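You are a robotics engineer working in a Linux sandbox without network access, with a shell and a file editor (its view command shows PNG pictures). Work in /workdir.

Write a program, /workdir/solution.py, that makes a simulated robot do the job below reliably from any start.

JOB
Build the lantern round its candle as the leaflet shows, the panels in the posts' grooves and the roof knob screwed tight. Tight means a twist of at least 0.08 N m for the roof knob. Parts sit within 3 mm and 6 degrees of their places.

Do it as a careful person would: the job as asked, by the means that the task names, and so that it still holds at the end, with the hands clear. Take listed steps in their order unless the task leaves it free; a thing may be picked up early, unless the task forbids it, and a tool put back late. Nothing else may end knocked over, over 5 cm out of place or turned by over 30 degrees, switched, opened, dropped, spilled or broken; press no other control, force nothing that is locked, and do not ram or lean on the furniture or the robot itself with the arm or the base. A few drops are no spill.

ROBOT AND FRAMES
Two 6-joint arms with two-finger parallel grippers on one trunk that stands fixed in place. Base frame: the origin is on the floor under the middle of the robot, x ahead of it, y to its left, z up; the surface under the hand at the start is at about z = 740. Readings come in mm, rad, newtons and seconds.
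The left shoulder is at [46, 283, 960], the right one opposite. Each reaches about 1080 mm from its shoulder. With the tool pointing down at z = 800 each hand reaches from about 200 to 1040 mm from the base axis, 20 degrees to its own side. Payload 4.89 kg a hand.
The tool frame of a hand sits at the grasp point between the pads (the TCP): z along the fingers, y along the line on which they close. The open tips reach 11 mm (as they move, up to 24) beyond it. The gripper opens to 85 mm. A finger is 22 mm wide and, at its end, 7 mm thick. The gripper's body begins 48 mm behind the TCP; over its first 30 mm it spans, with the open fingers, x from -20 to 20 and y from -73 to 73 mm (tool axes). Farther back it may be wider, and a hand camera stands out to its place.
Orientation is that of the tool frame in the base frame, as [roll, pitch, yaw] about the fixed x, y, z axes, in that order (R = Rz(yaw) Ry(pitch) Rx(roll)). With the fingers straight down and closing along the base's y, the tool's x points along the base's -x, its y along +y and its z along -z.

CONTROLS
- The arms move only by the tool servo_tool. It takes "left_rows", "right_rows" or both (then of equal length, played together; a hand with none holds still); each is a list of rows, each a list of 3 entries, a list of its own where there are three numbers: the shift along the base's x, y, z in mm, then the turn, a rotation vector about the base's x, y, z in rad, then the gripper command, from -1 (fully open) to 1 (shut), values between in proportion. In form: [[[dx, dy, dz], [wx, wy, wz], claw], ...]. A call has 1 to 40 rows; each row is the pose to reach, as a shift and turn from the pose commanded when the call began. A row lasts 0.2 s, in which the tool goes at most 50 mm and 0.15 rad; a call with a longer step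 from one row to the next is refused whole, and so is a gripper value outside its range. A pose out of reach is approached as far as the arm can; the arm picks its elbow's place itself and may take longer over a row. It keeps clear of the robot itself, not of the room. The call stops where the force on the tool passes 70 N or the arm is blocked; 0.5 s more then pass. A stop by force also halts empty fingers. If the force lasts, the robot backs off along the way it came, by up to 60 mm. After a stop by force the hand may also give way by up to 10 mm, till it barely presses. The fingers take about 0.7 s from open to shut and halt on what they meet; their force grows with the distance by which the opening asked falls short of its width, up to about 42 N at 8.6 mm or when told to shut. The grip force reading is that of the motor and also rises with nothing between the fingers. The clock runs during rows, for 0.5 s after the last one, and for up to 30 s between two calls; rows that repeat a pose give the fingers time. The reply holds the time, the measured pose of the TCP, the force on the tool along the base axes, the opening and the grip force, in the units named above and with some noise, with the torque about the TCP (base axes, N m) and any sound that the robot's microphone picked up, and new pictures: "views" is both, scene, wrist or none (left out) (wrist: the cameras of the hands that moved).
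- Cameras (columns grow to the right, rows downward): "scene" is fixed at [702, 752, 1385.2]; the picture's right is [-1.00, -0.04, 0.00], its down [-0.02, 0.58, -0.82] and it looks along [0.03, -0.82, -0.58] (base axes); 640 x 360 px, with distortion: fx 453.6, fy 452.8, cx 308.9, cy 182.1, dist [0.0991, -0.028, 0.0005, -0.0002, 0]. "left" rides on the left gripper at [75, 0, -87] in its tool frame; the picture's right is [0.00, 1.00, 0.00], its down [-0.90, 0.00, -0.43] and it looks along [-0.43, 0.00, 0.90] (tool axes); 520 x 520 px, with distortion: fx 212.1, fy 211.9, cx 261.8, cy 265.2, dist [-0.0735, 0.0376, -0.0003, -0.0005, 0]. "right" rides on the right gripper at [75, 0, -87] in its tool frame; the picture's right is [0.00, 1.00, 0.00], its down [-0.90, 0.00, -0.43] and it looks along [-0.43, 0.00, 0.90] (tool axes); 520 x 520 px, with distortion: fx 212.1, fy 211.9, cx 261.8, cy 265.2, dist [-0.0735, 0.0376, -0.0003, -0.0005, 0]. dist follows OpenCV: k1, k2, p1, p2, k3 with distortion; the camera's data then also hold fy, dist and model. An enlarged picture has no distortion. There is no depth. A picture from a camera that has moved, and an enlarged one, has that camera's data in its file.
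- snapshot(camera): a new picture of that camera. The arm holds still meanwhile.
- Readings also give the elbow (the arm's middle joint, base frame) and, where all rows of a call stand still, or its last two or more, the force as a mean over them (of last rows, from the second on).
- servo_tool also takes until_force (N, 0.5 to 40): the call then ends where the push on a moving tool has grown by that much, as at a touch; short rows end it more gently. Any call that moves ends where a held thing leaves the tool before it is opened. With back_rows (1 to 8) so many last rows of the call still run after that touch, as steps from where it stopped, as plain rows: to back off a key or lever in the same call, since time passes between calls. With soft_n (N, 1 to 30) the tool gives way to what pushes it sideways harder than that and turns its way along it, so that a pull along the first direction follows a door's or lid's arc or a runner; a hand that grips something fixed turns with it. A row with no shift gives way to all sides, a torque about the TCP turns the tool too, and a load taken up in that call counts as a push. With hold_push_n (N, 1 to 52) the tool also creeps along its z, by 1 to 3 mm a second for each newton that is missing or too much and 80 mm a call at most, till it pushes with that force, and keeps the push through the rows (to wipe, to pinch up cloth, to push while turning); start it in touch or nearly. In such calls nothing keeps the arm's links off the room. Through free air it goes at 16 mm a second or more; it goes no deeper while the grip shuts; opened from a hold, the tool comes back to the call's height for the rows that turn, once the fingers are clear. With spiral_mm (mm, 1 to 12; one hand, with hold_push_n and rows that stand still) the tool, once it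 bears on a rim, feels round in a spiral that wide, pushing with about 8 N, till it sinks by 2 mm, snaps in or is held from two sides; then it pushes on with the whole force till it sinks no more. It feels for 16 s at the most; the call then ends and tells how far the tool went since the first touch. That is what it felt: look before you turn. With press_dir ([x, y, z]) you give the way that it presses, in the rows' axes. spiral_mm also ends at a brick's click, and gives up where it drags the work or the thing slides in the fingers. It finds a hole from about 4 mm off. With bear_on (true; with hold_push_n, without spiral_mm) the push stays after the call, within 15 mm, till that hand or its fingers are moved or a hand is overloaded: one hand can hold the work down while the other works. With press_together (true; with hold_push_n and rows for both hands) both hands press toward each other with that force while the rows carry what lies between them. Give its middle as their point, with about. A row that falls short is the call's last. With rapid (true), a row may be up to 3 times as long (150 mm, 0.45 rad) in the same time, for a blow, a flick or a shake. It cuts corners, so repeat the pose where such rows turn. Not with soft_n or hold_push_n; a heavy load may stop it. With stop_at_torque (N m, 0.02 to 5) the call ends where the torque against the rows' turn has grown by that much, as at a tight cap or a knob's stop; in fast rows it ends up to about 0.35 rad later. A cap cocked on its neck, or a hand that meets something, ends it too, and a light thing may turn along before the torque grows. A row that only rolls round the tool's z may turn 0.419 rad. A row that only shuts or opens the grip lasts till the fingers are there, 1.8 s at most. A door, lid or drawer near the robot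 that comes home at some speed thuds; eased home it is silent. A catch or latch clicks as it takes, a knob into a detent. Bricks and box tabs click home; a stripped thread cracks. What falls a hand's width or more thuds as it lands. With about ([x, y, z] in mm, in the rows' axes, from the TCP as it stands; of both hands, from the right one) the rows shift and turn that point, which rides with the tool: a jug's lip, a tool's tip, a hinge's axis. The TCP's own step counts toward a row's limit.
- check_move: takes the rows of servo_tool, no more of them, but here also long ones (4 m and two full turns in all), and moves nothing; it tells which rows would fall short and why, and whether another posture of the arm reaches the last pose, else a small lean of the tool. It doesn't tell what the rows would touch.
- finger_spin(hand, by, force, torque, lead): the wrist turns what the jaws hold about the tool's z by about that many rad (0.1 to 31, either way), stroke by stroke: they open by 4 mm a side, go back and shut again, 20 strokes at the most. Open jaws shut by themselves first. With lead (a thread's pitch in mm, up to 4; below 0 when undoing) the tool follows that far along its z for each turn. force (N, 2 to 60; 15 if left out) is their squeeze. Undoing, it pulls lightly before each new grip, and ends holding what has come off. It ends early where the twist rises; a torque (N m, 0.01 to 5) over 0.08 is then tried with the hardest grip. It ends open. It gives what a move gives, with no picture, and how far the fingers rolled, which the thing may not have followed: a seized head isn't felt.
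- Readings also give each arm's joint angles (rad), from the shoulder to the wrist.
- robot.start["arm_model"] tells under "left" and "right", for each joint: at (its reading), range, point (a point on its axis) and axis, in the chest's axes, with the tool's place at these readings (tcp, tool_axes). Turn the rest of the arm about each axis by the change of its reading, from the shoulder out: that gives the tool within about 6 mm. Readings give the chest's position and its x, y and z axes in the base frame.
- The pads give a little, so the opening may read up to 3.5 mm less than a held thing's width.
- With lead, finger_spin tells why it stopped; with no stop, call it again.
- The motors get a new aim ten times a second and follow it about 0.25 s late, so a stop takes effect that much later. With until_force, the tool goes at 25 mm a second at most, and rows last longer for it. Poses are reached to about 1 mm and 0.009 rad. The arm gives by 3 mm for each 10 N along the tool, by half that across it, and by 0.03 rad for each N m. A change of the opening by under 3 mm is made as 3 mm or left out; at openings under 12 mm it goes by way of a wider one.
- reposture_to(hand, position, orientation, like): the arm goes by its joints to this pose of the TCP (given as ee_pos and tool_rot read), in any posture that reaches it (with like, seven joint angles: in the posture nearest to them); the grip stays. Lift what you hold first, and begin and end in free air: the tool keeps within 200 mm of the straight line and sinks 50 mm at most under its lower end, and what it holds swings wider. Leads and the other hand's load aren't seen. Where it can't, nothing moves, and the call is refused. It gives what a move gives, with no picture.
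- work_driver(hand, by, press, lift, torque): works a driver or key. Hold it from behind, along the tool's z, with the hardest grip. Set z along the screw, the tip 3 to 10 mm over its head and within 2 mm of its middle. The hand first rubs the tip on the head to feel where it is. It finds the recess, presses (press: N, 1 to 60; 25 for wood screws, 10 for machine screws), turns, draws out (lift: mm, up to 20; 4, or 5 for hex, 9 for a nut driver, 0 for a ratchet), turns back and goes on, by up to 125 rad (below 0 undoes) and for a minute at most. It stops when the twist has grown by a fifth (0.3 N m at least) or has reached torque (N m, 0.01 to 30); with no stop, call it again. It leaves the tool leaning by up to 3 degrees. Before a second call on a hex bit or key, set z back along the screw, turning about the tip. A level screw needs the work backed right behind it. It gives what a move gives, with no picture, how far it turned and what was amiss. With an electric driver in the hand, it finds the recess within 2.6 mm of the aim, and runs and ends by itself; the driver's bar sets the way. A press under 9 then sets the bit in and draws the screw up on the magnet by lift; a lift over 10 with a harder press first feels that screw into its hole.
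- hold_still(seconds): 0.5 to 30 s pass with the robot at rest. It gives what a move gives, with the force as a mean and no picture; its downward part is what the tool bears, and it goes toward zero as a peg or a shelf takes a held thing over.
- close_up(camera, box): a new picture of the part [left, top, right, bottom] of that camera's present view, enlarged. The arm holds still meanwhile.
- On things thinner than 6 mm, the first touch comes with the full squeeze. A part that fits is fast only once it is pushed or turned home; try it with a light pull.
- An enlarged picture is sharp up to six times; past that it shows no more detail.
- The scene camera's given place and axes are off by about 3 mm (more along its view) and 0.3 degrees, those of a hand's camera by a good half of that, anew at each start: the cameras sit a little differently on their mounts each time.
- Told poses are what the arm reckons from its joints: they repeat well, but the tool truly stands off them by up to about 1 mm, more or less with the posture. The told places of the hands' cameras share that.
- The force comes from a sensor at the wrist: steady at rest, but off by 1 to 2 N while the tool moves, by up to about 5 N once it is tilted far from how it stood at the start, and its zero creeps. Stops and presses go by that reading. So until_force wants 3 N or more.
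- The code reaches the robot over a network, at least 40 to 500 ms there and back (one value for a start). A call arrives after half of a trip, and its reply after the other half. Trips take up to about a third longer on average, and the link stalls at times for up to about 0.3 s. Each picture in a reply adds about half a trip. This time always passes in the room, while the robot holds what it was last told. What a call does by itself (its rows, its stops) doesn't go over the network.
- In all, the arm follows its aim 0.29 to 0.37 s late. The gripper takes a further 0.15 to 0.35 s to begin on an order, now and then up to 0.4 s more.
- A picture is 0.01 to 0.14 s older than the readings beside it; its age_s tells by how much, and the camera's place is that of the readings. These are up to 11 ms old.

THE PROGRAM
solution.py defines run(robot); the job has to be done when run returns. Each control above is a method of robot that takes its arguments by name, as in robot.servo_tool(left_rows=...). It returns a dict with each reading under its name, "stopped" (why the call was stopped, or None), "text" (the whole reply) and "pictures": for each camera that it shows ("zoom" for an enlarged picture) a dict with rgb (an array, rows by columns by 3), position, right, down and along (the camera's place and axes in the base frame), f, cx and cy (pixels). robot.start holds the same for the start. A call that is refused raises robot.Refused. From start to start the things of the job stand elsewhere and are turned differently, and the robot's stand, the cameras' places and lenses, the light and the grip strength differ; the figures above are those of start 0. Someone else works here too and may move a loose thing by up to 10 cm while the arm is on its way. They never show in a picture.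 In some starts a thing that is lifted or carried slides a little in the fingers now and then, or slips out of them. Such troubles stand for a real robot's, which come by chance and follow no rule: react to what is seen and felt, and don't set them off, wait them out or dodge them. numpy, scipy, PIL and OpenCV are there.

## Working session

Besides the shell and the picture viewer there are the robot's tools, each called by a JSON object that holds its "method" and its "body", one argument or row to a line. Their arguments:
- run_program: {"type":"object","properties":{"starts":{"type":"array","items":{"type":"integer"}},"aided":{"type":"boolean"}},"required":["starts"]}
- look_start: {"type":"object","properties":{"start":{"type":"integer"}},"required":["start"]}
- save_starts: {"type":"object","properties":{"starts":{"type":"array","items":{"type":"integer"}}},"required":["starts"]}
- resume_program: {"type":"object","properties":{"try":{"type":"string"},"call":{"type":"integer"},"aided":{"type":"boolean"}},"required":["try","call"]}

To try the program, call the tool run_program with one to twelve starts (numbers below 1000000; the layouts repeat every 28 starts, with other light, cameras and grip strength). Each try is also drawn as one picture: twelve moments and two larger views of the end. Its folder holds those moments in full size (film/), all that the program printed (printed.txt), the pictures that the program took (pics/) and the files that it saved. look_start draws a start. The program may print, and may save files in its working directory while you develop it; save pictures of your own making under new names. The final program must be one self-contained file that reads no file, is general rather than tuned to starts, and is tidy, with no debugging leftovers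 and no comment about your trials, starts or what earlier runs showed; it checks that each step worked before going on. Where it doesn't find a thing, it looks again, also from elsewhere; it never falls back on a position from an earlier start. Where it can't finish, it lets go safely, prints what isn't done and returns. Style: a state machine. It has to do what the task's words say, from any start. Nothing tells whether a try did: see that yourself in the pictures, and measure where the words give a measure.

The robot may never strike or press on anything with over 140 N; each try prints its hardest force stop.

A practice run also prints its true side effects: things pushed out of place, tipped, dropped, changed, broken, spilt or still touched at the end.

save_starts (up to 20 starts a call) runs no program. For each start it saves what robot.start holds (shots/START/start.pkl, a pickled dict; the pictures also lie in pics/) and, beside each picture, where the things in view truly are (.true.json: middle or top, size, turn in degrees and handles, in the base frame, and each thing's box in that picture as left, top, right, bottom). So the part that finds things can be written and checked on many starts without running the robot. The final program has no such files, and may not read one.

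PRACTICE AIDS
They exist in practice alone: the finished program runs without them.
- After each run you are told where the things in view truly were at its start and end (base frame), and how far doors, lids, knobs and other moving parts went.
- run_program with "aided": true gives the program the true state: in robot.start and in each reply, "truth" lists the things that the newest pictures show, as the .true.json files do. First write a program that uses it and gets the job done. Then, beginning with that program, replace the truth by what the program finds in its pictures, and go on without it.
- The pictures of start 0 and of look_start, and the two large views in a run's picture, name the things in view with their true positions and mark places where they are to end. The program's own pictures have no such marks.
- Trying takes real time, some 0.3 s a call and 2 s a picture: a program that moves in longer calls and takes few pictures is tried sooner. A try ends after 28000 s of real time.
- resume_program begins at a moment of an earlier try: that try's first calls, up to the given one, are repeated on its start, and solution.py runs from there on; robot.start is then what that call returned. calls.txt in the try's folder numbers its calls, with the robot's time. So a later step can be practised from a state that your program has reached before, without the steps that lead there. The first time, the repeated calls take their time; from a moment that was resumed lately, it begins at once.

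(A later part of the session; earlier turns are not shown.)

```bash
cd /workdir; cat src/f_ways.py src/g_bench.py
```

```text
# ---------------------------------------------------------------------------------------------
# Finding ways and grips
# ---------------------------------------------------------------------------------------------

MARGIN = 30.0          # a gap smaller than this begins to cost
BARRED = 1000.0        # the cost from which a pose is out of the question


def price(gaps, margin=MARGIN):
    return 12 * (np.clip(margin - gaps, 0, margin) / margin) ** 3 + np.where(gaps < 0.5, BARRED * (1.5 - gaps), 0)


def risk(hand, tools, obstacles, width=None, load=None):
    """The cost, per mm of way, of each tool pose; the load is a shape with its pose in the tool frame."""
    slack, roll, centres, radii = hand.posture(tools)
    balls = gripper_balls(hand.width if width is None else width)
    if load or hand.load:
        shape, grip = load or (hand.load.shape, hand.grip)
        balls = np.r_[balls, np.c_[carry(grip, shape.skin), np.zeros(len(shape.skin))]]
    centres = np.concatenate([balls[:, :3] @ tools[:, :3, :3].transpose(0, 2, 1) + place_of(tools)[:, None], centres], 1)
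    radii = np.r_[balls[:, 3], radii]
    low, high = centres.min(axis=0) - radii[:, None] - MARGIN, centres.max(axis=0) + radii[:, None] + MARGIN
    cost = price(slack + 2, 23.0) + 2 * np.maximum(np.abs(roll) - 1.7, 0) ** 2 + 0.05 * roll ** 2
    for shape, where in obstacles:
        corners = carry(where, shape.corners)
        near = ((low < corners.max(axis=0)) & (high > corners.min(axis=0))).all(axis=1)
        if near.any():
            cost += price(shape.gap(carry(inverse(where), centres[:, near]), radii[near], MARGIN).min(axis=1))
    return cost


def distance(start, end):
    return length(place_of(end) - place_of(start)) + 120 * length(turn_between(start, end))


def stopovers(hand, start, goal):
    """Poses by way of which a route may go."""
    nodes = [shifted(end, way * far) for end in (start, goal) for far in (25, 60, 110, 170, 230)
             for way in (Z, -end[:3, 2])[:1 + (end[2, 2] > -0.99)]]
    a, b = place_of(start), place_of(goal)
    stances = [start, goal, tool_pose((0, 0, 0), 0, 15 * DEG)]
    for share, back, height in itertools.product((0, 0.5, 1), (0, 90, 200), (-50, 30, 110)):
        at = a + share * (b - a)
        at[2] = max(a[2], b[2], 1000) + height
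        at -= back * unit((at - hand.shoulder) * (1, 1, 0))
        nodes += [shifted(stance, at - place_of(stance)) for stance in stances]
    return np.array(nodes)


def route(hand, goal, obstacles):
    """The cheapest chain of straight moves to a pose, each with its highest risk."""
    nodes = np.r_[[hand.aimed, goal], stopovers(hand, hand.aimed, goal)]
    risks = risk(hand, nodes, obstacles)
    limit = max(BARRED, 1.2 * risks[0])
    if risks[1] >= BARRED:
        raise NoWay(f"the {hand.side} hand has no room where it is to go")
    nodes = nodes[risks < limit]
    spans = distance(nodes[:, None].repeat(len(nodes), 1).reshape(-1, 4, 4),
                     np.tile(nodes, (len(nodes), 1, 1))).reshape(len(nodes), -1)
    toll = 120 + 8 * np.minimum(risks[risks < limit], 12)
    costs, tried = spans + toll, {}
    for _ in range(600):
        total, before = dijkstra(costs, indices=0, return_predecessors=True)
        if not np.isfinite(total[1]):
            break
        chain = [1]
        while chain[0] != 0:
            chain.insert(0, before[chain[0]])
        hops = list(zip(chain, chain[1:]))
        if all(hop in tried for hop in hops):
            return [(nodes[j], tried[i, j]) for i, j in hops]
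        for i, j in set(hops) - set(tried):
            count = math.ceil(spans[i, j] / 8) + 1
            along = risk(hand, between(nodes[i], nodes[j], (np.arange(count) + 0.5) / count), obstacles)
            barred = along >= np.where(np.arange(count) < 3 * (i == 0), limit, BARRED)
            costs[i, j] += np.inf if barred.any() else np.minimum(along, 30).mean() * spans[i, j]
            tried[i, j] = along.max()
    raise NoWay(f"the {hand.side} hand finds no way")


def raised(hand, tools, height):
    """Tool poses moved up; at the end of the reach, also tipped just enough to stay within it."""
    poses = shifted(tools, height * Z).reshape(-1, 4, 4)
    axes = np.cross(unit((place_of(poses) - hand.shoulder) * (1, 1, 0)), Z)
    for _ in range(int(height // 8)):
        short = hand.posture(poses)[0] < 5
        poses[:, :3, :3] = Rotation.from_rotvec(axes * DEG * short[:, None]).as_matrix() @ poses[:, :3, :3]
    return poses.reshape(tools.shape)


def grip_costs(hand, kind, where, obstacles, lift):
    """What each grip costs on a thing at this pose: open round it, open above it, and lifting it."""
    tools = (where @ kind.grips).reshape(-1, 4, 4)
    costs = risk(hand, tools, obstacles, kind.opening) + risk(hand, raised(hand, tools, lift), obstacles, kind.width)
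    for share in 0.4, 1.0:
        costs += risk(hand, raised(hand, tools, share * kind.rise), obstacles + [(kind.shape, where)], kind.opening)
    return 6 * costs.reshape(kind.grips.shape[:2])


@dataclasses.dataclass(order=True)
class Plan:
    """How a part is carried over. Its two grips are alike but for a turn that leaves the part the same."""

    cost: float
    hand: Hand = dataclasses.field(compare=False)
    part: Thing = dataclasses.field(compare=False)
    tip: np.ndarray = dataclasses.field(compare=False)
    hold: int = dataclasses.field(compare=False)
    pick_grip: np.ndarray = dataclasses.field(compare=False)
    place_grip: np.ndarray = dataclasses.field(compare=False)


def best_plan(hand, part, tip, pick_costs, place_costs):
    totals = pick_costs.min(axis=1) + place_costs.min(axis=1)
    hold = np.argmin(totals)
    pick_grip, place_grip = (part.kind.grips[hold, np.argmin(costs[hold])] for costs in (pick_costs, place_costs))
    return Plan(totals[hold], hand, part, tip, hold, pick_grip, place_grip)


# ---------------------------------------------------------------------------------------------
# The bench: what stands where, and the hands' moves and looks among it
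# ---------------------------------------------------------------------------------------------

SURE = 0.5             # the share of its edges from which a thing counts as seen
IDLE_HAND = Shape([box((-110, -90, -330), (125, 90, 25))])
TABLE = Shape([box((-1000, -1000, -100), (1000, 1000, 0))])

# Kept out of, as seen from the board's middle: the leaflet's stand behind it and the wall to its right.
LEAFLET_FOOT = vec((235, -350, -9), (195, -220, -9), (195, 260, -9))
SURROUNDINGS = [Shape([np.r_[LEAFLET_FOOT, LEAFLET_FOOT + (156, 0, 220), LEAFLET_FOOT + (300, 0, 0)]]),
                Shape([box((-900, -800, -100), (900, -615, 900))])]


class Bench:
    def __init__(self, robot):
        self.hands = [Hand(robot, "left"), Hand(robot, "right")]
        self.things, self.lost = [], []
        self.room = [(TABLE, pose(BENCH_TOP * Z))]
        self.board = None
        self.steps = leaflet()
        self.seats = [seat for step in self.steps for seat in step]

    @property
    def base(self):
        return self.seats[0].thing

    @property
    def built(self):
        return [seat.thing for seat in self.seats if seat.thing]

    def shapes(self, *without):
        return [(thing.shape, thing.where) for thing in self.things if thing not in without]

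    @property
    def known(self):
        """The shapes of the things that are not lost."""
        return self.shapes(*self.lost, *self.built * (self.base in self.lost))

    @property
    def lantern(self):
        """All that is built so far, as one body."""
        return Kind("lantern", merged([(part.shape, inverse(self.base.where) @ part.where) for part in self.built]), 4)

    def obstacles(self, hand):
        return self.room + self.shapes(hand.load) + [(IDLE_HAND, other.tool) for other in self.hands if other is not hand]

    def marks(self, seat):
        return np.vstack([carry(bearer.thing.where @ inverse(bearer.where), points) for bearer, points in seat.marks])

    def goal(self, seat):
        """Where a part belongs, given how the things that bear it truly stand."""
        planned = carry(self.base.where, np.vstack([points for _, points in seat.marks]))
        return planar_fit(planned, self.marks(seat)) @ self.base.where @ seat.where

    def home(self, seat):
        return shifted(self.goal(seat), -seat.thread * Z)

    def at_seat(self, seat, part):
        """Whether a part is in or right over a seat."""
        return length(place_of(part.where - self.goal(seat))[:2]) < 20

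    def in_place(self, seat, part):
        error = inverse(self.home(seat)) @ part.where
        twist = 0.0 if part.kind.sides == ROUND else wrap(yaw_of(error), 2 * math.pi / part.kind.sides)
        return length(place_of(error)) < 2.8 and max(abs(twist), tilt_of(error)) < 5 * DEG

    # Moving

    def travel(self, hand, goal):
        if distance(hand.aimed, goal) > 1.0:
            for stopover, highest in route(hand, goal, self.obstacles(hand)):
                hand.move(stopover, step=40.0 if highest < 2 else 20.0)
                if hand.stopped or distance(hand.tool, stopover) > 10:
                    raise Trouble(f"the {hand.side} hand was held up on its way")

    def take_up(self, hand):
        """Makes this the working hand."""
        for other in self.hands:
            if other is not hand:
                self.travel(other, other.home)
        if self.base and not hand.calibrated:
            self.calibrate(hand)

    def face(self, hand, points, liked, floor=BENCH_TOP, subjects=()):
        """Takes the hand, above a given height, to a pose near the liked one that shows the points well."""
        centre = points.mean(axis=0)
        shifts = vec((0, 0, 0), (60, 0, 0), (-60, 0, 0), (0, 70, 0), (0, -70, 0), (0, 0, 50), (0, 0, 110), (0, 0, -40))
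        tools = np.array([shifted(turned(turned(liked, lean * DEG * liked[:3, 1], centre), yaw * DEG * Z, centre), shift)
                          for yaw in (0, 25, -25, 55, -55, 90, -90) for lean in (0, 12, -12, -25) for shift in shifts])
        risks = risk(hand, tools, self.obstacles(hand) + [(TABLE, pose((floor - MARGIN / 2) * Z))])
        costs = 30 * risks + distance(liked, tools)
        others, best = self.shapes(hand.load, *subjects), (30 * BARRED, None)
        for tool, cost in zip(tools[np.argsort(costs)], np.sort(costs)):
            if cost < best[0]:
                cost += 500 * (1 - hand.sees(tool, points, others).mean())
                best = min(best, (cost, tool), key=lambda choice: choice[0])
        if best[1] is None:
            raise NoWay(f"the {hand.side} hand finds no place to look from")
        self.travel(hand, best[1])

    # Measuring

    def rests(self, kind, guess):
        """How a thing may rest near a guess: level as a rule, but a round one may hang over the board's edge."""
        if kind.sides != ROUND or guess[2, 3] > BOARD_TOP + 10:
            return [guess]
        level = pose(carry(guess, kind.shape.middle) * (1, 1, 0) + BOARD_TOP * Z, yaw_of(guess) * Z)
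        at, radius = place_of(inverse(self.board) @ level)[:2], kind.shape.high[0]
        over, axis = max(zip(np.abs(at) - BOARD.shape.high[:2], range(2)))
        rests = [level] if over < 8 else []
        if -8 < over < radius:
            out, beyond = self.board[:3, axis] * np.sign(at[axis]), max(over - 2, 0)
            tilt = math.asin(9 / (radius + beyond))
            foot = shifted(level, -(kind.shape.middle[2] * out + beyond * Z) * math.sin(tilt))
            rests.append(tipped(foot, tilt * np.cross(Z, out)))
        if over > radius - 8:
            rests.append(shifted(level, (BENCH_TOP - BOARD_TOP) * Z))
        return rests

    def fit_resting(self, view, kind, guess, spread, others):
        """The best-borne-out pose of a thing at rest near a guess, with its support."""
        yaw = 0.0 if kind.sides == ROUND else min(0.05, spread / length(kind.shape.high[:2]))
        fits = []
        for rest in self.rests(kind, guess):
            sway = 0.025 * (tilt_of(rest) > 3 * DEG)
            freedom = freedoms((spread, spread, 25 * sway if self.base else 2.0), (sway, sway, yaw))
            fits.append(locate([view], kind.shape, rest, freedom, others))
        return max(fits, key=lambda found: found[1] - 0.15 * tilt_of(found[0]))

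    def fit_grooves(self, view, where, others):
        """Turns a standing post so that its grooves lie as the picture shows them."""
        tops = [locate([view], POST_TOP, where @ turn, freedoms((1, 1, 0), (0, 0, 0.03)), others)
                for turn in quarters(pose())]
        return max(enumerate(tops), key=lambda top: top[1][1] - 0.04 * bool(top[0]))

    def measure(self, view, thing, spread):
        """Fits a resting thing anew; tells whether the picture bears it out."""
        where, share = self.fit_resting(view, thing.kind, thing.where, spread, self.shapes(thing))
        if share > SURE and thing.kind is POST and thing not in self.built:
            where = where @ pose(turn=self.fit_grooves(view, where, self.shapes(thing))[0] * QUARTER * Z)
        if share > SURE:
            thing.where = where
        return share > SURE

    def measure_lantern(self, view, spread, pivot=None):
        freedom = freedoms((spread, spread, 0), (0, 0, spread / 150))
        where, share = locate([view], self.lantern.shape, self.base.where, freedom, self.shapes(*self.built), pivot)
        if share > 0.7 * SURE:
            self.move_lantern(where)
        return share > 0.7 * SURE

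    def move_lantern(self, where):
        motion = where @ inverse(self.base.where)
        for thing in self.built:
            thing.where = motion @ thing.where

    def measure_load(self, hand, view, fresh=False):
        """Finds how the load sits between the pads: as it was, slid down, or swung round as well."""
        kind, across = hand.load.kind, unit(view.tool[:3, 1] * (1, 1, 0))
        axes = np.c_[np.cross(across, Z), across, Z]
        loose = float(kind is not KNOB)     # a ball shows no tilt, and its distance from the camera but vaguely
        choices = [(0.0, 0, freedoms((0.5 + 0.3 * fresh, 0.3, 0.3 * loose), (0, 0.004 * loose * (1 + fresh), 0), axes)),
                   (0.05, 0.4 * kind.grasp, freedoms((0.7 * loose, 0.3, 0.3 * kind.grasp), (0, 0.015 * loose, 0), axes)),
                   (0.11, 0.3 * kind.grasp, freedoms((2 * loose, 0.3, 0.3 * kind.grasp), loose * vec(0.005, 0.08, 0), axes))]
        where, share = fit([view], kind.shape, view.tool @ hand.grip, choices, self.shapes(hand.load), carry(view.tool, 12 * Z))
        if share < 0.7 * SURE:
            raise Trouble(f"the {kind.name} cannot be made out in the fingers")
        hand.grip = inverse(view.tool) @ where
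        hand.load.where = hand.tool @ hand.grip

    def calibrate(self, hand):
        """Works out, from four views of the base, how the camera sits on its gripper."""
        top = self.base.where @ pose(30 * Z)
        outline = carry(top, square(82, 0))
        sightings = []
        for yaw, lean in (0, -15), (0, 15), (-90 * hand.sign, 0), (80 * hand.sign, -30):
            self.face(hand, outline, hand.aiming(tool_pose(Z, yaw * DEG, lean * DEG), place_of(top), 300), BOARD_TOP + 160, self.built)
            view, others = hand.look(self.base.corners, 10), self.shapes(self.base)
            where, share = locate([view], BASE.shape, self.base.where, freedoms((3.5, 3.5, 2), (0, 0, 0.02)), others)
            if share < SURE:
                raise Trouble("the base is not where it was seen")
            where = refine([view], BASE.shape, where, freedoms((3, 3, 3), (0.003, 0.003, 0.02)), others)
            sightings.append((view.camera, inverse(view.camera) @ where @ pose(30 * Z)))

        def misfit(values):
            mount, base = pose(values[:3], values[3:6]), pose(place_of(top) + values[6:9], values[9] * Z)
            errors = [values[:3] / 1.8, values[3:6] / 0.003]
            for camera, sighting in sightings:
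                seen = camera @ mount @ sighting
                errors += [place_of(seen - base) / (0.25, 0.25, 0.45), turn_between(base, seen) / (0.004, 0.004, 0.001)]
            return np.concatenate(errors)

        values = least_squares(misfit, np.r_[np.zeros(9), yaw_of(top)]).x
        hand.mount, hand.offset, hand.calibrated = hand.mount @ pose(values[:3], values[3:6]), -values[8] * Z, True
        self.move_lantern(pose(place_of(self.base.where) + values[6:9] * (1, 1, 0), values[9] * Z))

    # Searching

    def vacant(self, kind, where):
        """Whether a thing could lie there: on or by the board, and not in another's place."""
        if self.board is None:
            return True
        footprint = carry(where, np.r_[kind.shape.skin, [Z]]) * (1, 1, 0) + (BOARD_TOP + 9) * Z
        gaps = [shape.gap(carry(inverse(place), footprint), 0.0, 1.0).min() for shape, place in self.known]
        return min(gaps) > -3 and (np.abs(place_of(inverse(self.board) @ where))[:2] < (215, 560)).all()

    def judge(self, view, kind, guess):
        """The pose that fits best near a guess, and its support, counting less where little of it is in sight."""
        others = self.known
        where, share = self.fit_resting(view, kind, guess, 5.0 if kind.sides == ROUND else 3.0, others)
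        if kind is POST:
            where, share = self.fit_grooves(view, where, others)[1]
        seen = view.sees(carry(where, kind.shape.skin + Z), others).mean()
        return where, share * min(1.0, seen / 0.4)

    def confirm(self, hand, kind, guess):
        return self.judge(hand.look(carry(guess, kind.shape.corners), 12), kind, guess)

    def find(self, hand, view, kind, sure):
        """The best-borne-out pose of a thing of this kind that the picture shows, or None."""
        turn = {ROUND: 0.0, 2: math.pi}.get(kind.sides, QUARTER)
        guesses = (guess for guess in scan(view, kind.shape, pose(BOARD_TOP * Z), turn) if self.vacant(kind, guess))
        fits = sorted((self.judge(view, kind, guess) for guess in itertools.islice(guesses, 5)), key=lambda f: -f[1])
        best = None, sure
        for guess, share in fits[:3]:
            if share > sure - 0.1 and best[1] < 0.78:
                best = max(best, self.confirm(hand, kind, guess), key=lambda f: f[1])
        return best[0]

    def wanted(self, kind):
        return kind.count - sum(thing.kind is kind and thing not in self.lost for thing in self.things)

    def lose(self, thing):
        """Counts a thing as lost; a rack and the parts in it are lost together."""
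        kinds = next((pair for pair in RACKS.items() if thing.kind in pair), [thing.kind])
        spared = self.lost + self.built[1:] + [hand.load for hand in self.hands]
        self.lost += [other for other in self.things if other.kind in kinds and other not in spared]

    def note(self, kind, where):
        """Enters a thing that was found; the nearest lost one of its kind is taken to be it."""
        missing = [thing for thing in self.lost if thing.kind is kind]
        if not missing:
            self.things.append(Thing(kind, where))
            return
        thing = min(missing, key=lambda thing: length(place_of(thing.where - where)))
        self.lost.remove(thing)
        if thing is self.base:
            self.move_lantern(where)
        else:
            thing.where = where

    def taken(self, kind, where, *without):
        return any(thing.kind is kind and length(place_of(thing.where - where)) < 10
                   for thing in self.things if thing not in without)

    def sought(self, kind):
        """A thing as it is looked for: the base with what is built on it, a rack with the parts in it."""
        if kind is BASE:
            return self.lantern
        racks = [thing for thing in self.things if thing.kind is kind]
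        stock = [(PLAIN_POST if inmate is POST else inmate.shape, at) for inmate, at in kind.slots
                 if not racks or self.taken(inmate, racks[0].where @ at)]
        return Kind(kind.name, merged([(kind.shape, pose())] + stock), kind.sides) if stock else kind

    def search(self, hand, view, sure):
        """Looks through a wide picture for all that is wanted: in the racks, where it last was, then anywhere."""
        for kind in filter(self.wanted, KIT):
            if kind in RACKS and self.wanted(RACKS[kind]):
                continue
            sought = self.sought(kind)
            slots = [rack.where @ at for rack in self.things for inmate, at in rack.kind.slots if inmate is kind]
            slots.sort(key=lambda at: length(place_of(at - view.camera)))
            for slot in slots + [thing.where for thing in self.lost if thing.kind is kind]:
                if self.wanted(kind) and not self.taken(kind, slot, *self.lost):
                    if view.sees(carry(slot, sought.shape.skin)).mean() > 0.6:
                        where, share = self.confirm(hand, sought, slot)
                        if share > sure - 0.1:
                            self.note(kind, where)
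            while self.wanted(kind) and (where := self.find(hand, view, sought, sure)) is not None:
                self.note(kind, where)

    def find_board(self):
        """Finds the base, and the board that it stands on, from high over the bench."""
        for y in -200, 200, -420, 0:
            hand = self.hands[y <= 0]
            self.take_up(hand)
            self.travel(hand, tool_pose((800, y, 1085)))
            view = hand.look(box((560, y - 500, BOARD_TOP), (1030, y + 500, BOARD_TOP)))
            base = self.find(hand, view, BASE, 0.65)
            if base is not None:
                guesses = [guess for guess in scan(view, BOARD.shape, pose(BOARD_TOP * Z), 20 * DEG)
                           if (np.abs(place_of(guess - base)) < (100, 300, 10)).all()]
                fits = [locate([view], BOARD.shape, guess, freedoms((3, 3, 0), (0, 0, 0.01)), [(BASE.shape, base)])
                        for guess in guesses[:4]]
                board, share = max(fits, key=lambda f: f[1], default=(None, 0.0))
                if share > SURE:
                    self.board, self.seats[0].thing = board, Thing(BASE, shifted(base, (BOARD_TOP - base[2, 3]) * Z))
                    self.things += [Thing(BOARD, board), self.base]
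                    self.room += [(shape, board) for shape in SURROUNDINGS]
                    return self.take_up(hand)
        raise Trouble("the base is nowhere to be seen")

    def stations(self):
        """Places to look from, each with its hand: over what was lost, over the board's halves, then slantwise."""
        for thing in {thing.kind: thing for thing in self.lost}.values():
            if self.wanted(thing.kind):
                x, y, _ = place_of(inverse(self.board) @ thing.where)
                yield self.hands[int(y < 60)], (np.clip(x, -60, 30), y), 170, None
        for hand in self.hands:
            yield hand, (-10, 235 * hand.sign), 230, None
        for (x, y, yaw, lean), hand in itertools.product(
                ((80, 330, 60, -10), (-120, 300, -50, -10), (60, 110, -60, 0), (-120, 110, 40, -20)), self.hands):
            yield hand, (x, y * hand.sign), 180, tool_pose(Z, yaw * hand.sign * DEG, lean * DEG)

    def survey(self):
        """Looks the board over, from ever new places, until everything is found."""
        for number, (hand, (x, y), half, slant) in enumerate(self.stations()):
            if not any(self.wanted(kind) for kind in KIT):
                return
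            hand = next((holder for holder in self.hands if holder.load), hand)
            self.take_up(hand)
            middle = carry(self.board, (x, y, 0))
            liked = tool_pose(middle + (25, 0, 336)) if slant is None else hand.aiming(slant, middle, 380)
            with contextlib.suppress(NoWay):
                self.face(hand, middle[None], liked, BOARD_TOP + 200, self.things)
                self.search(hand, hand.look(middle + square(half, 0)), 0.72 - 0.012 * number)

    def check(self, hand, *without):
        """Takes a wide picture; a loose thing that should show in it but does not counts as lost."""
        view = hand.look(carry(hand.tool @ hand.mount, square(1000, 100)))
        for thing in self.things:
            if thing.kind is not BOARD and thing not in (*self.built[1:], *self.lost, *without):
                others = self.shapes(thing, *self.built * (thing is self.base))
                if view.sees(carry(thing.where, thing.shape.skin + Z), others).mean() > 0.55:
                    if support([view], thing.shape, thing.where, self.shapes(thing)) < SURE:
                        closer = hand.look(thing.corners, 12)
                        if not (self.measure_lantern(closer, 3.0) if thing is self.base else self.measure(closer, thing, 3.0)):
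                            self.lose(thing)
```

```bash
cd /workdir; cat src/h_build.py; cat dev/dbg.py dev/build.sh dev/ed.py
```

```text
# ---------------------------------------------------------------------------------------------
# The state machine: each state does one step, checks it and gives the next state.
#
#   begin -> survey -> choose -> view_seat -> sight -> pick -> bring -> enter -> lower -> release
#   release -> choose, for the next part; the knob goes by tighten; the end is inspect -> park.
#   Any trouble leads to recover, and from there by put_back or release to a new survey.
# ---------------------------------------------------------------------------------------------

HOVER = 3.0             # how high over its hole a part is lined up
PECKS = np.r_[np.zeros((2, 3)), circle(0.5, 0, 4), circle(1.0, 0, 8)[[1, 5, 3, 7, 0, 4, 2, 6]], circle(1.6, 0, 8)]
CANT = 4.5 * DEG        # a panel goes into its grooves corner by corner
RACK_PLAY = 2.2 * DEG   # how far a panel may be tipped in its rack, to bring it within reach
TIGHT = 0.13            # N m, well over what the job asks
PATIENCE = 7            # how often a state may come round before one more part is in its place


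def entries(seat, grip):
    """The part's poses, as seen from its seat, where it meets a rim; each with the point that is to go in."""
    if seat.kind is not PANEL:
        return [(pose(seat.depth * Z), np.zeros(3))]
    far = -np.sign(grip[0, 0])      # the end that is turned away from the camera goes first
    corners = [side * 51.5 * X for side in (far, -far)]
    return [(pose(corner * 49.7 / 51.5 + seat.depth * Z, far * CANT * Y) @ pose(-corner), corner) for corner in corners]


class Builder:
    def __init__(self, robot):
        self.robot, self.bench = robot, Bench(robot)
        self.hand = self.bench.hands[1]
        self.seat = self.part = self.plan = self.origin = None
        self.snags = 0                              # troubles since the part was picked up
        self.shunned = collections.Counter()        # troubles by hand, kind of part and hold
        self.tight = self.ending = False
        self.doubts = []

    def run(self):
        state, visits = self.begin, collections.Counter()
        while state:
            stage = state, len(self.bench.built)
            visits[stage] += 1
            try:
                state = state() if visits[stage] <= PATIENCE else self.give_up
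            except (Trouble, self.robot.Refused) as trouble:
                print(f"Trouble: {trouble}")
                state = None if self.ending else self.recover
        self.report()

    def begin(self):
        for hand in self.bench.hands:
            hand.shift(max(hand.home[2, 3] - hand.tool[2, 3], 0) * Z)
        self.bench.find_board()
        return self.survey

    def survey(self):
        if not self.hand.load:
            self.part = None
        self.bench.survey()
        return self.bring if self.hand.load else self.choose

    def choose(self):
        """Ticks off a part that is in its place. Then takes the farthest open seat of the leaflet's
        next step, and the part, hand and grip that suit it."""
        bench, self.part = self.bench, None
        seats = next(filter(None, ([seat for seat in step if not seat.thing] for step in bench.steps)), None)
        if seats is None:
            return self.inspect
        kind = seats[0].kind
        parts = [thing for thing in bench.things if thing.kind is kind and thing not in bench.built + bench.lost]
        for seat, part in itertools.product(seats, parts):
            if bench.at_seat(seat, part):
                if bench.in_place(seat, part) and (self.tight or not seat.thread):
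                    part.where = min(part.where @ kind.turns, key=lambda turn: distance(turn, bench.home(seat)))
                    seat.thing = part
                    return self.choose
                seats, parts = [seat], [part]
                break
        if not parts or bench.base in bench.lost:
            raise Trouble(f"the {(kind if not parts else BASE).name} is not to be found")
        seats = sorted(seats, key=lambda seat: -bench.goal(seat)[0, 3])[:len(parts)]
        plans = [min(pair) for pair in zip(*(self.plans(hand, seats, parts) for hand in bench.hands))]
        costs = np.reshape([plan.cost for plan in plans], (len(seats), -1))
        costs[1:] = np.minimum(costs[1:], BARRED)
        plan = plans[linear_sum_assignment(costs)[1][0]]
        if plan.cost >= 6 * BARRED:
            raise Trouble(f"no grip takes the {kind.name} to its place")
        bench.take_up(plan.hand)
        self.seat, self.plan, self.hand, self.part = seats[0], plan, plan.hand, plan.part
        self.part.where = self.part.where @ plan.pick_grip @ inverse(plan.place_grip)
        return self.view_seat

    def plans(self, hand, seats, parts):
        """For each seat and each part, this hand's best plan; later seats need not mind the other parts."""
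        bench, kind = self.bench, seats[0].kind
        room = bench.room + [(IDLE_HAND, other.home) for other in bench.hands if other is not hand]
        tips = [0 * Y, -RACK_PLAY * Y] if kind is PANEL else [0 * Y]
        dislikes = kind.dislikes + [20 * self.shunned[hand, kind, hold] ** 2 for hold in range(len(kind.grips))]

        @functools.cache
        def picks(part, later):
            obstacles = room + bench.shapes(*(parts if later else [part]))
            return [grip_costs(hand, kind, tipped(part.where, tip), obstacles, kind.lift) + 30 * tip.any() for tip in tips]

        for seat in seats:
            later = seat is not seats[0]
            gone = [part for part in parts if later or bench.at_seat(seat, part)]
            goal, obstacles = bench.goal(seat), room + bench.shapes(*gone)
            places = grip_costs(hand, kind, goal, obstacles, seat.depth + 15)
            tools = [shifted(goal, HOVER * Z) @ entries(seat, grip)[0][0] @ grip for grip in kind.grips.reshape(-1, 4, 4)]
            places += 6 * risk(hand, np.array(tools), obstacles, kind.width).reshape(places.shape)
            places += dislikes[:, None] + 10 * (hand is not self.hand)
            for part in parts:
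                yield min(best_plan(hand, part, tip, costs, places) for tip, costs in zip(tips, picks(part, later)))

    def view_seat(self):
        """Measures what is to bear the part, while the hand is still empty."""
        bench, hand = self.bench, self.hand
        marks = bench.marks(self.seat) + 0.5 * Z
        middle, bearers = marks.mean(axis=0), [bearer.thing for bearer, _ in self.seat.marks]
        liked = hand.aiming(bench.goal(self.seat) @ self.plan.place_grip, middle, 190 + 0.4 * np.ptp(marks, axis=0).max())
        hand.jaws(OPEN)
        bench.face(hand, marks, liked, subjects=bearers + [self.part])
        view = hand.look(marks, 45)
        if not bench.measure_lantern(view, 3.0, middle):
            raise Trouble("the lantern is not as it was left")
        for bearer in bearers:
            if bearer is not bench.base:
                bench.measure(view, bearer, 1.0)
        return self.sight

    def sight(self):
        """Makes sure, from a safe height, that the part and the things round it are still there."""
        bench, hand, part = self.bench, self.hand, self.part
        before, corners, missing = part.where, part.corners, len(bench.lost)
        liked = hand.aiming(part.where @ self.plan.place_grip, carry(part.where, part.shape.high[2] * Z), 230)
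        bench.face(hand, carry(part.where, part.shape.skin), liked, corners[:, 2].max() + 25, [part])
        if not bench.measure(hand.look(corners, 25), part, 4.0):
            bench.lose(part)
        bench.check(hand, part)
        if len(bench.lost) > missing:
            return self.survey
        return self.pick if distance(before, part.where) < 8 else self.choose

    def pick(self):
        """Measures the part from right above, grips it and lifts it clear."""
        bench, hand, part, plan = self.bench, self.hand, self.part, self.plan
        kind, before, seated = part.kind, part.where, bench.at_seat(self.seat, part)
        hand.jaws(kind.opening)
        bench.travel(hand, raised(hand, tipped(part.where, plan.tip) @ plan.place_grip, kind.rise))
        if not bench.measure(hand.look(part.corners, 10), part, 2.1):
            bench.lose(part)
            return self.survey
        if distance(before, part.where) > 30:
            return self.choose
        self.origin, self.snags = tipped(part.where, plan.tip), 0
        tool = self.origin @ plan.place_grip
        hand.move(raised(hand, tool, kind.rise), step=10.0)
        hand.move(tool, step=4.0, until_force=8.0)
        if distance(hand.tool, tool) > 4:
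            raise Trouble(f"the fingers meet something on their way round the {kind.name}")
        if seated and self.seat.thread:
            return self.tighten
        hand.jaws(0)
        if abs(hand.width - kind.width + 1) > 3.5:
            raise Trouble(f"the fingers have not closed on the {kind.name}")
        hand.load, hand.grip = part, inverse(hand.tool) @ self.origin
        lift = self.seat.depth + 15 - min(self.height(), self.seat.depth) if seated else kind.lift
        hand.move(raised(hand, hand.aimed, lift), step=5.0, until_force=15.0)
        if hand.stopped:
            hand.load = None
            raise Trouble(f"the {kind.name} does not come free")
        lifted = part.where
        bench.measure_load(hand, hand.look(part.corners, 10), 0.008)
        slide = (lifted - part.where)[2, 3]
        return self.bring if slide < 0.4 * kind.grasp else self.put_back

    def bring(self):
        """Carries the part over its seat, and looks whether either has shifted."""
        bench, hand, seat = self.bench, self.hand, self.seat
        bench.travel(hand, raised(hand, bench.goal(seat) @ inverse(hand.grip), seat.depth + 15))
        view = hand.look(np.r_[self.part.corners, bench.marks(seat)], 25)
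        bench.measure_load(hand, view)
        if not bench.measure_lantern(view, 2.0, bench.marks(seat).mean(axis=0)):
            raise Trouble("the lantern is not as it was left")
        return self.enter

    def enter(self):
        """Lines the part up by sight and pecks with it until it goes in."""
        bench, hand, seat = self.bench, self.hand, self.seat
        for entry, point in entries(seat, inverse(hand.grip)):
            for offset in PECKS:
                hand.settle(shifted(bench.goal(seat) @ entry, HOVER * Z), point)
                self.look_at_seat()
                rim = shifted(bench.goal(seat) @ entry, offset)
                hand.settle(shifted(rim, HOVER * Z), point)
                hand.feel(HOVER + 6.5, 1.5)
                if carry(self.part.where, point)[2] < carry(rim, point)[2] - min(3.2, seat.depth - 1.8):
                    break
            else:
                raise Trouble(f"the {seat.kind.name} does not go in")
        return self.lower

    def look_at_seat(self):
        bench, hand = self.bench, self.hand
        marks = bench.marks(self.seat)
        view = hand.look(np.vstack([self.part.corners] + [marks + corner for corner in square(10, 0)]), 6)
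        bench.measure_load(hand, view)
        bench.measure_lantern(view, 0.7, marks.mean(axis=0))

    def height(self):
        return (self.part.where - self.bench.goal(self.seat))[2, 3]

    def lower(self):
        """Lets the part down until its seat bears it."""
        bench, hand, seat = self.bench, self.hand, self.seat
        if seat.kind is PANEL:
            hand.settle(shifted(bench.goal(seat), (seat.depth - 11) * Z), np.zeros(3))
        for force in 5.0, 7.0, 9.0, 12.0:
            if self.height() < 10 or not hand.feel(self.height() - 6, 3.5, force):
                if hand.feel(max(self.height(), 0) + 3 + 0.7 * force, 1.5, force) and self.height() < 2.2:
                    return self.tighten if seat.thread else self.release
            self.look_at_seat()
            hand.shift(np.clip(place_of(bench.goal(seat) - self.part.where), -1, 1) * (1, 1, 0) + Z)
        if self.height() < seat.depth - 8:      # caught deep in its seat, it is let go rather than pulled at
            return self.release
        raise Trouble(f"the {seat.kind.name} does not come down on its seat")

    def tighten(self):
        """Spins the knob on until the wrist feels the torque."""
        hand, axis = self.hand, place_of(self.bench.goal(self.seat))
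        hand.load, self.tight = None, False
        for _ in range(5):
            if hand.spin(20.0, TIGHT):
                self.tight = True
                return self.release
            hand.shift((axis - place_of(hand.aimed)) * (1, 1, 0))
        raise Trouble("the knob does not come tight")

    def let_go(self):
        hand, kind = self.hand, self.part.kind
        hand.load = None
        hand.jaws(kind.opening)
        hand.move(raised(hand, hand.aimed, kind.rise), step=8.0)

    def release(self):
        """Lets go, draws back and looks where the part has stayed."""
        bench, part, seat = self.bench, self.part, self.seat
        self.let_go()
        if bench.at_seat(seat, part):
            home = bench.home(seat)
            caught = 4 < (part.where - home)[2, 3] < seat.depth + seat.thread
            guesses = [home, part.where] if caught else [home]
            view = self.hand.look(np.r_[part.corners, carry(home, part.shape.corners)], 10)
            part.where = max(guesses, key=lambda guess: bench.fit_resting(view, part.kind, guess, 1.5, bench.shapes(part))[1])
            if bench.measure(view, part, 1.5):
                return self.survey if bench.lost else self.choose
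        elif part.where[2, 3] > BOARD_TOP + 6:
            part.where = pose(place_of(part.where) * (1, 1, 0) + BOARD_TOP * Z, yaw_of(part.where) * Z)
        bench.lose(part)
        return self.survey

    def recover(self):
        """Draws back, and has the lantern and a part that is no longer held looked for anew."""
        bench, hand = self.bench, self.hand
        if not bench.base:
            return self.begin
        bench.lose(bench.base)
        if not self.part:
            return self.survey
        self.shunned[hand, self.part.kind, self.plan.hold] += 1
        if not hand.load:
            return self.release
        top = max(thing.corners[:, 2].max() for thing in bench.built) + 5
        lift = np.clip(top - self.part.corners[:, 2].min(), 10, 140)
        hand.move(raised(hand, hand.aimed, lift), step=10.0, until_force=20.0)
        self.snags += 1
        return self.survey if self.snags < 2 else self.put_back

    def put_back(self):
        """Sets the part down where it was taken from, for a new grip."""
        hand, tool = self.hand, self.origin @ inverse(self.hand.grip)
        self.bench.travel(hand, raised(hand, tool, self.part.kind.lift))
        hand.move(shifted(tool, -5 * Z), step=3.0, until_force=6.0)
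        return self.release

    def give_up(self):
        """Sets down what is still held: where it was taken from, else on what is under it."""
        hand, self.ending = self.hand, True
        if hand.load:
            with contextlib.suppress(Trouble):
                self.put_back()
            hand.feel(self.part.corners[:, 2].min() - BENCH_TOP + 5, 4.0, 5.0)
            self.let_go()
        return self.park

    def inspect(self):
        """Looks the finished lantern over from two sides."""
        bench, hand, shares = self.bench, self.hand, {}
        corners = np.vstack([part.corners for part in bench.built])
        self.ending = True
        for yaw in -40 * DEG, 40 * DEG:
            with contextlib.suppress(NoWay):
                liked = hand.aiming(tool_pose(Z, yaw, 25 * DEG), carry(bench.base.where, 130 * Z), 360)
                bench.face(hand, corners[::20], liked, subjects=bench.built)
                view = hand.look(corners, 10)
                bench.measure_lantern(view, 2.0)
                for part in bench.built:
                    if len(view.trace(part.shape, part.where, bench.shapes(part))[0]) > 25:
                        share = bench.fit_resting(view, part.kind, part.where, 1.0, bench.shapes(part))[1]
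                        shares[part] = max(share, shares.get(part, 0.0))
        self.doubts = [part.kind.name for part, share in shares.items() if share < 0.7 * SURE]
        return self.park

    def park(self):
        for hand in self.bench.hands:
            self.bench.travel(hand, hand.home)

    def report(self):
        undone = [f"{seat.kind.name} not in its place" for seat in self.bench.seats if not seat.thing]
        undone += [f"{name} no longer seen in its place" for name in self.doubts]
        undone += ["roof knob not tight"] * (not self.tight)
        print("Not done: " + "; ".join(undone) if undone else "The lantern is built and its knob is tight.")


def run(robot):
    Builder(robot).run()


# ---- development hooks ----
import pickle, time, traceback, sys
np.set_printoptions(precision=2,suppress=True,linewidth=200)
NPIC=[0]; NCALL=[0]; NOW=[0.0]; T0=time.time()
def fmt(T): return f'{place_of(T)} y{yaw_of(T)/DEG:.1f} t{(T[:2,2]/DEG).round(1)}'
def tp(T):
    y=T[:3,1]; yaw=math.atan2(-y[0],y[1]); R=pose(turn=-yaw*Z)@T
    return f'{place_of(T).round(1)} yaw {yaw/DEG:.0f} lean {math.atan2(R[0,2],-R[2,2])/DEG:.0f}'
def keep(v,name,width=85): pickle.dump((v.rgb.astype('u1'),v.camera,v.f,v.centre,v.tool,width),open(name+'.pkl','wb'))
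TRUTH=[None]
NAMES={'lantern base':BASE,'top frame':FRAME,'lantern roof':ROOF,'candle dish':DISH,'pillar candle':CANDLE,'cupola dome':DOME,'roof knob':KNOB,'corner post':POST,'crossed panel':PANEL}
SEEN={}
def true_report(bench):
    T=TRUTH[0]; TRUTH[0]=None
    if not T: return
    T=T['things'] if isinstance(T,dict) else T
    for t in T:
        k=NAMES.get(t['name']); mine=[m for m in bench.things if m.kind is k]
        if not mine: continue
        m=min(mine,key=lambda m:length(carry(m.where,m.shape.middle)-t['centre'])); d=vec(*t['centre'])-carry(m.where,m.shape.middle)
        dy=0 if k.sides==ROUND else wrap(t['yaw']*DEG-yaw_of(m.where),QUARTER)/DEG
        if any(h.load is m for h in bench.hands) or length(d)>1.6 or abs(dy)>1.6 or abs(t['tilt']-tilt_of(m.where)/DEG)>1.5:
            key=(id(m),tuple(t['centre']),t['tilt'],tuple(d.round()))
            if key not in SEEN: print(f"        TRUE {k.name} {t['centre']} yaw {t['yaw']} tilt {t['tilt']} | off {d.round(1)} {dy:.1f} mine tilt {tilt_of(m.where)/DEG:.1f}")
            SEEN[key]=1
class Counting:
    def __init__(s,robot): s.r=robot; s.start=robot.start; s.Refused=robot.Refused
    def __getattr__(s,name):
        def call(**k):
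            NCALL[0]+=1; reply=getattr(s.r,name)(**k); NOW[0]=reply.get('time_s',NOW[0]); TRUTH[0]=reply.get('truth') or TRUTH[0]; return reply
        return call
_read=Hand.read
def read(self,reply):
    _read(self,reply); self.force=vec(*reply[self.side+'_wrist_force']); self.torque=vec(*reply[self.side+'_ft_torque']); self.squeeze=reply[self.side+'_finger_force']
    extra=[l for l in reply['text'].split('\n') if l and not l.startswith(('left_','right_','time_s','chest','left joints','right joints','stops so')) and 'changed by as much as was asked' not in l]
    if extra: print('      >>',NOW[0],extra)
Hand.read=read
LAST=[None]
def flush(bench):
    if LAST[0] is None: return
    v,n,width=LAST[0]; LAST[0]=None; true_report(bench)
    im=cv2.resize(v.rgb.astype('u1'),None,fx=1.5,fy=1.5,interpolation=cv2.INTER_CUBIC)
    for k,t in enumerate(bench.things):
        if not v.inside(v.project(carry(t.where,t.shape.skin))[0]).any(): continue
        for u,w in v.trace(t.shape,t.where,bench.shapes(t))[1]: cv2.circle(im,(int((1.5*u+.25)*16),int((1.5*w+.25)*16)),11,[(0,255,0),(0,255,255),(255,255,0),(255,0,255)][k%4],-1,cv2.LINE_AA,4)
    cv2.imwrite(f'v{n:03d}.jpg',im[...,::-1],[1,88])
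    pickle.dump((v.rgb.astype('u1'),v.camera,v.f,v.centre,v.tool,width,[(t.kind.name,t.where) for t in bench.things]),open(f'v{n:03d}.pkl','wb'))
BENCH=[None]
_look=Hand.look
def look(self,*a,**k):
    flush(BENCH[0]); v=_look(self,*a,**k); NPIC[0]+=1; LAST[0]=v,NPIC[0],self.width; v.n=NPIC[0]; return v
Hand.look=look
_shift=Hand.shift
def shift(self,sh,turn=(0,0,0),step=40.0,**o):
    flush(BENCH[0]); _shift(self,sh,turn,step,**o)
    if o and self.load is not None and sh[2]<0:
        b=BUILDER[0]; g=b.bench.goal(b.seat)
        print(f'      feel {-sh[2]:.1f} {"STOP" if self.stopped else "free"} rel {fmt(inverse(g)@self.load.where)} F{self.force} T{self.torque}')
    elif o and self.stopped: print('      stop',tp(self.tool),self.force)
Hand.shift=shift
_locate=locate
def locate(views,shape,guess,freedom,others=(),pivot=None):
    w,s=_locate(views,shape,guess,freedom,others,pivot)
    name=next((k.name for k in KIT+(BOARD,) if k.shape is shape),'top' if shape is POST_TOP else 'lantern' if shape.high[0]>80 and shape.high[1]>80 else 'stocked').replace(' ','_'); c=carry(guess,shape.middle) if pivot is None else pivot
    print(f'    v{views[0].n:03d} {name} {s:.2f} n{freedom.shape[1]} d{carry(w@inverse(guess),c)-c} r{(turn_between(guess,w)/DEG).round(1)} at {fmt(w)}')
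    return w,s
_cal=Bench.calibrate
def cal(self,hand):
    _cal(self,hand); d=inverse(CAMERA_MOUNT)@hand.mount; print('  calibrated',hand.side,place_of(d),turn_between(np.eye(4),d)/DEG,hand.offset,fmt(self.base.where))
Bench.calibrate=cal
BUILDER=[None]
def snapshot(b):
    B=b.bench; ix=lambda t: B.things.index(t) if t in B.things else None
    return dict(things=[(t.kind.name,t.where) for t in B.things],lost=[ix(t) for t in B.lost],board=B.board,seats=[ix(s.thing) for s in B.seats],
        hands=[dict({k:v for k,v in vars(h).items() if k not in('robot','load','lens')},load=ix(h.load),lens=dict(h.lens,rgb=np.zeros((520,0)))) for h in B.hands],
        hand=B.hands.index(b.hand),seat=b.seat and B.seats.index(b.seat),part=ix(b.part),
        rest={k:v for k,v in vars(b).items() if k not in('robot','bench','hand','seat','part','plan','shunned') and not callable(v)},plan=b.plan and (b.plan.tip,b.plan.hold,b.plan.pick_grip,b.plan.place_grip),npic=NPIC[0],ncall=NCALL[0])
def restore(robot,d):
    hs=[]
    def init(self,robot,side):
        vars(self).update(d['hands'][side=='right']); self.robot=robot
    Hand.__init__=init
    b=Builder(robot); B=b.bench; kinds={k.name:k for k in KIT+(BOARD,)}
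    B.things=[Thing(kinds[n],w) for n,w in d['things']]; th=lambda i: None if i is None else B.things[i]
    B.lost=[th(i) for i in d['lost']]; B.board=d['board']; B.room+=[(s,B.board) for s in SURROUNDINGS]
    for s,i in zip(B.seats,d['seats']): s.thing=th(i)
    for h in B.hands: h.load=th(h.load)
    b.hand=None if d['hand'] is None else B.hands[d['hand']]; b.seat=None if d['seat'] is None else B.seats[d['seat']]; b.part=th(d['part']); vars(b).update(d['rest'])
    if d.get('plan'): b.plan=Plan(0,b.hand,b.part,*d['plan'])
    NPIC[0]=d['npic']; NCALL[0]=d['ncall']
    return b
STATES=[n for n in ('begin','survey','choose','view_seat','sight','pick','bring','enter','lower','tighten','release','inspect','recover','park','give_up','put_back') if hasattr(Builder,n)]
SNAPS={}; STOP_AT=None; RESUME=None
def traced(name,f):
    def state(self):
        flush(self.bench); SNAPS[NCALL[0]]=dict(snapshot(self),state=name) if NCALL[0] not in SNAPS else SNAPS[NCALL[0]]
        if STOP_AT and STOP_AT(self,name): return None
        head=f'[{NCALL[0]} t{NOW[0]:.0f} r{time.time()-T0:.0f}] {name}'
        if name=='view_seat': print('='*20,self.part.kind.name,self.hand.side,tp(self.part.where@self.plan.place_grip),'->',tp(self.bench.goal(self.seat)@self.plan.place_grip))
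        print(head); return f(self)
    state.__name__=name
    return state
for n in STATES: setattr(Builder,n,traced(n,getattr(Builder,n)))
import builtins
LOG=[]
def print(*a,**k):
    LOG.append(' '.join(map(str,a)))
    if LOG[-1].startswith(('Trouble','END','Not done','Traceback','The lantern')): builtins.print(LOG[-1][:1500])
def run(robot):
    robot=Counting(robot)
    b=restore(robot,RESUME) if RESUME else Builder(robot)
    if RESUME: b.begin=getattr(b,RESUME['state'])
    BUILDER[0]=b; BENCH[0]=b.bench
    try: b.run()
    except Exception: print(traceback.format_exc())
    flush(b.bench); pickle.dump(SNAPS,open('snaps.pkl','wb'))
    print('END',NCALL[0],'calls',NPIC[0],'pics',f't{NOW[0]:.0f} r{time.time()-T0:.0f}','built',len(b.bench.built))
    open('log.txt','w').write('\n'.join(LOG)+'\n')
#!/bin/bash
cd /workdir; cat src/[a-z]_*.py > solution.py; for f in "$@"; do cat dev/$f >> solution.py; done; python3 -m py_compile solution.py
def sub(f,a,b):
    f='/workdir/'+f; s=open(f).read(); assert s.count(a)==1,(f,s.count(a),a); open(f,'w').write(s.replace(a,b))
def cut(f,start,end,new):
    f='/workdir/'+f; s=open(f).read(); assert s.count(start)==1,(f,s.count(start),start); i=s.index(start); j=s.index(end,i+1) if end else len(s); open(f,'w').write(s[:i]+new+s[j:])
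```

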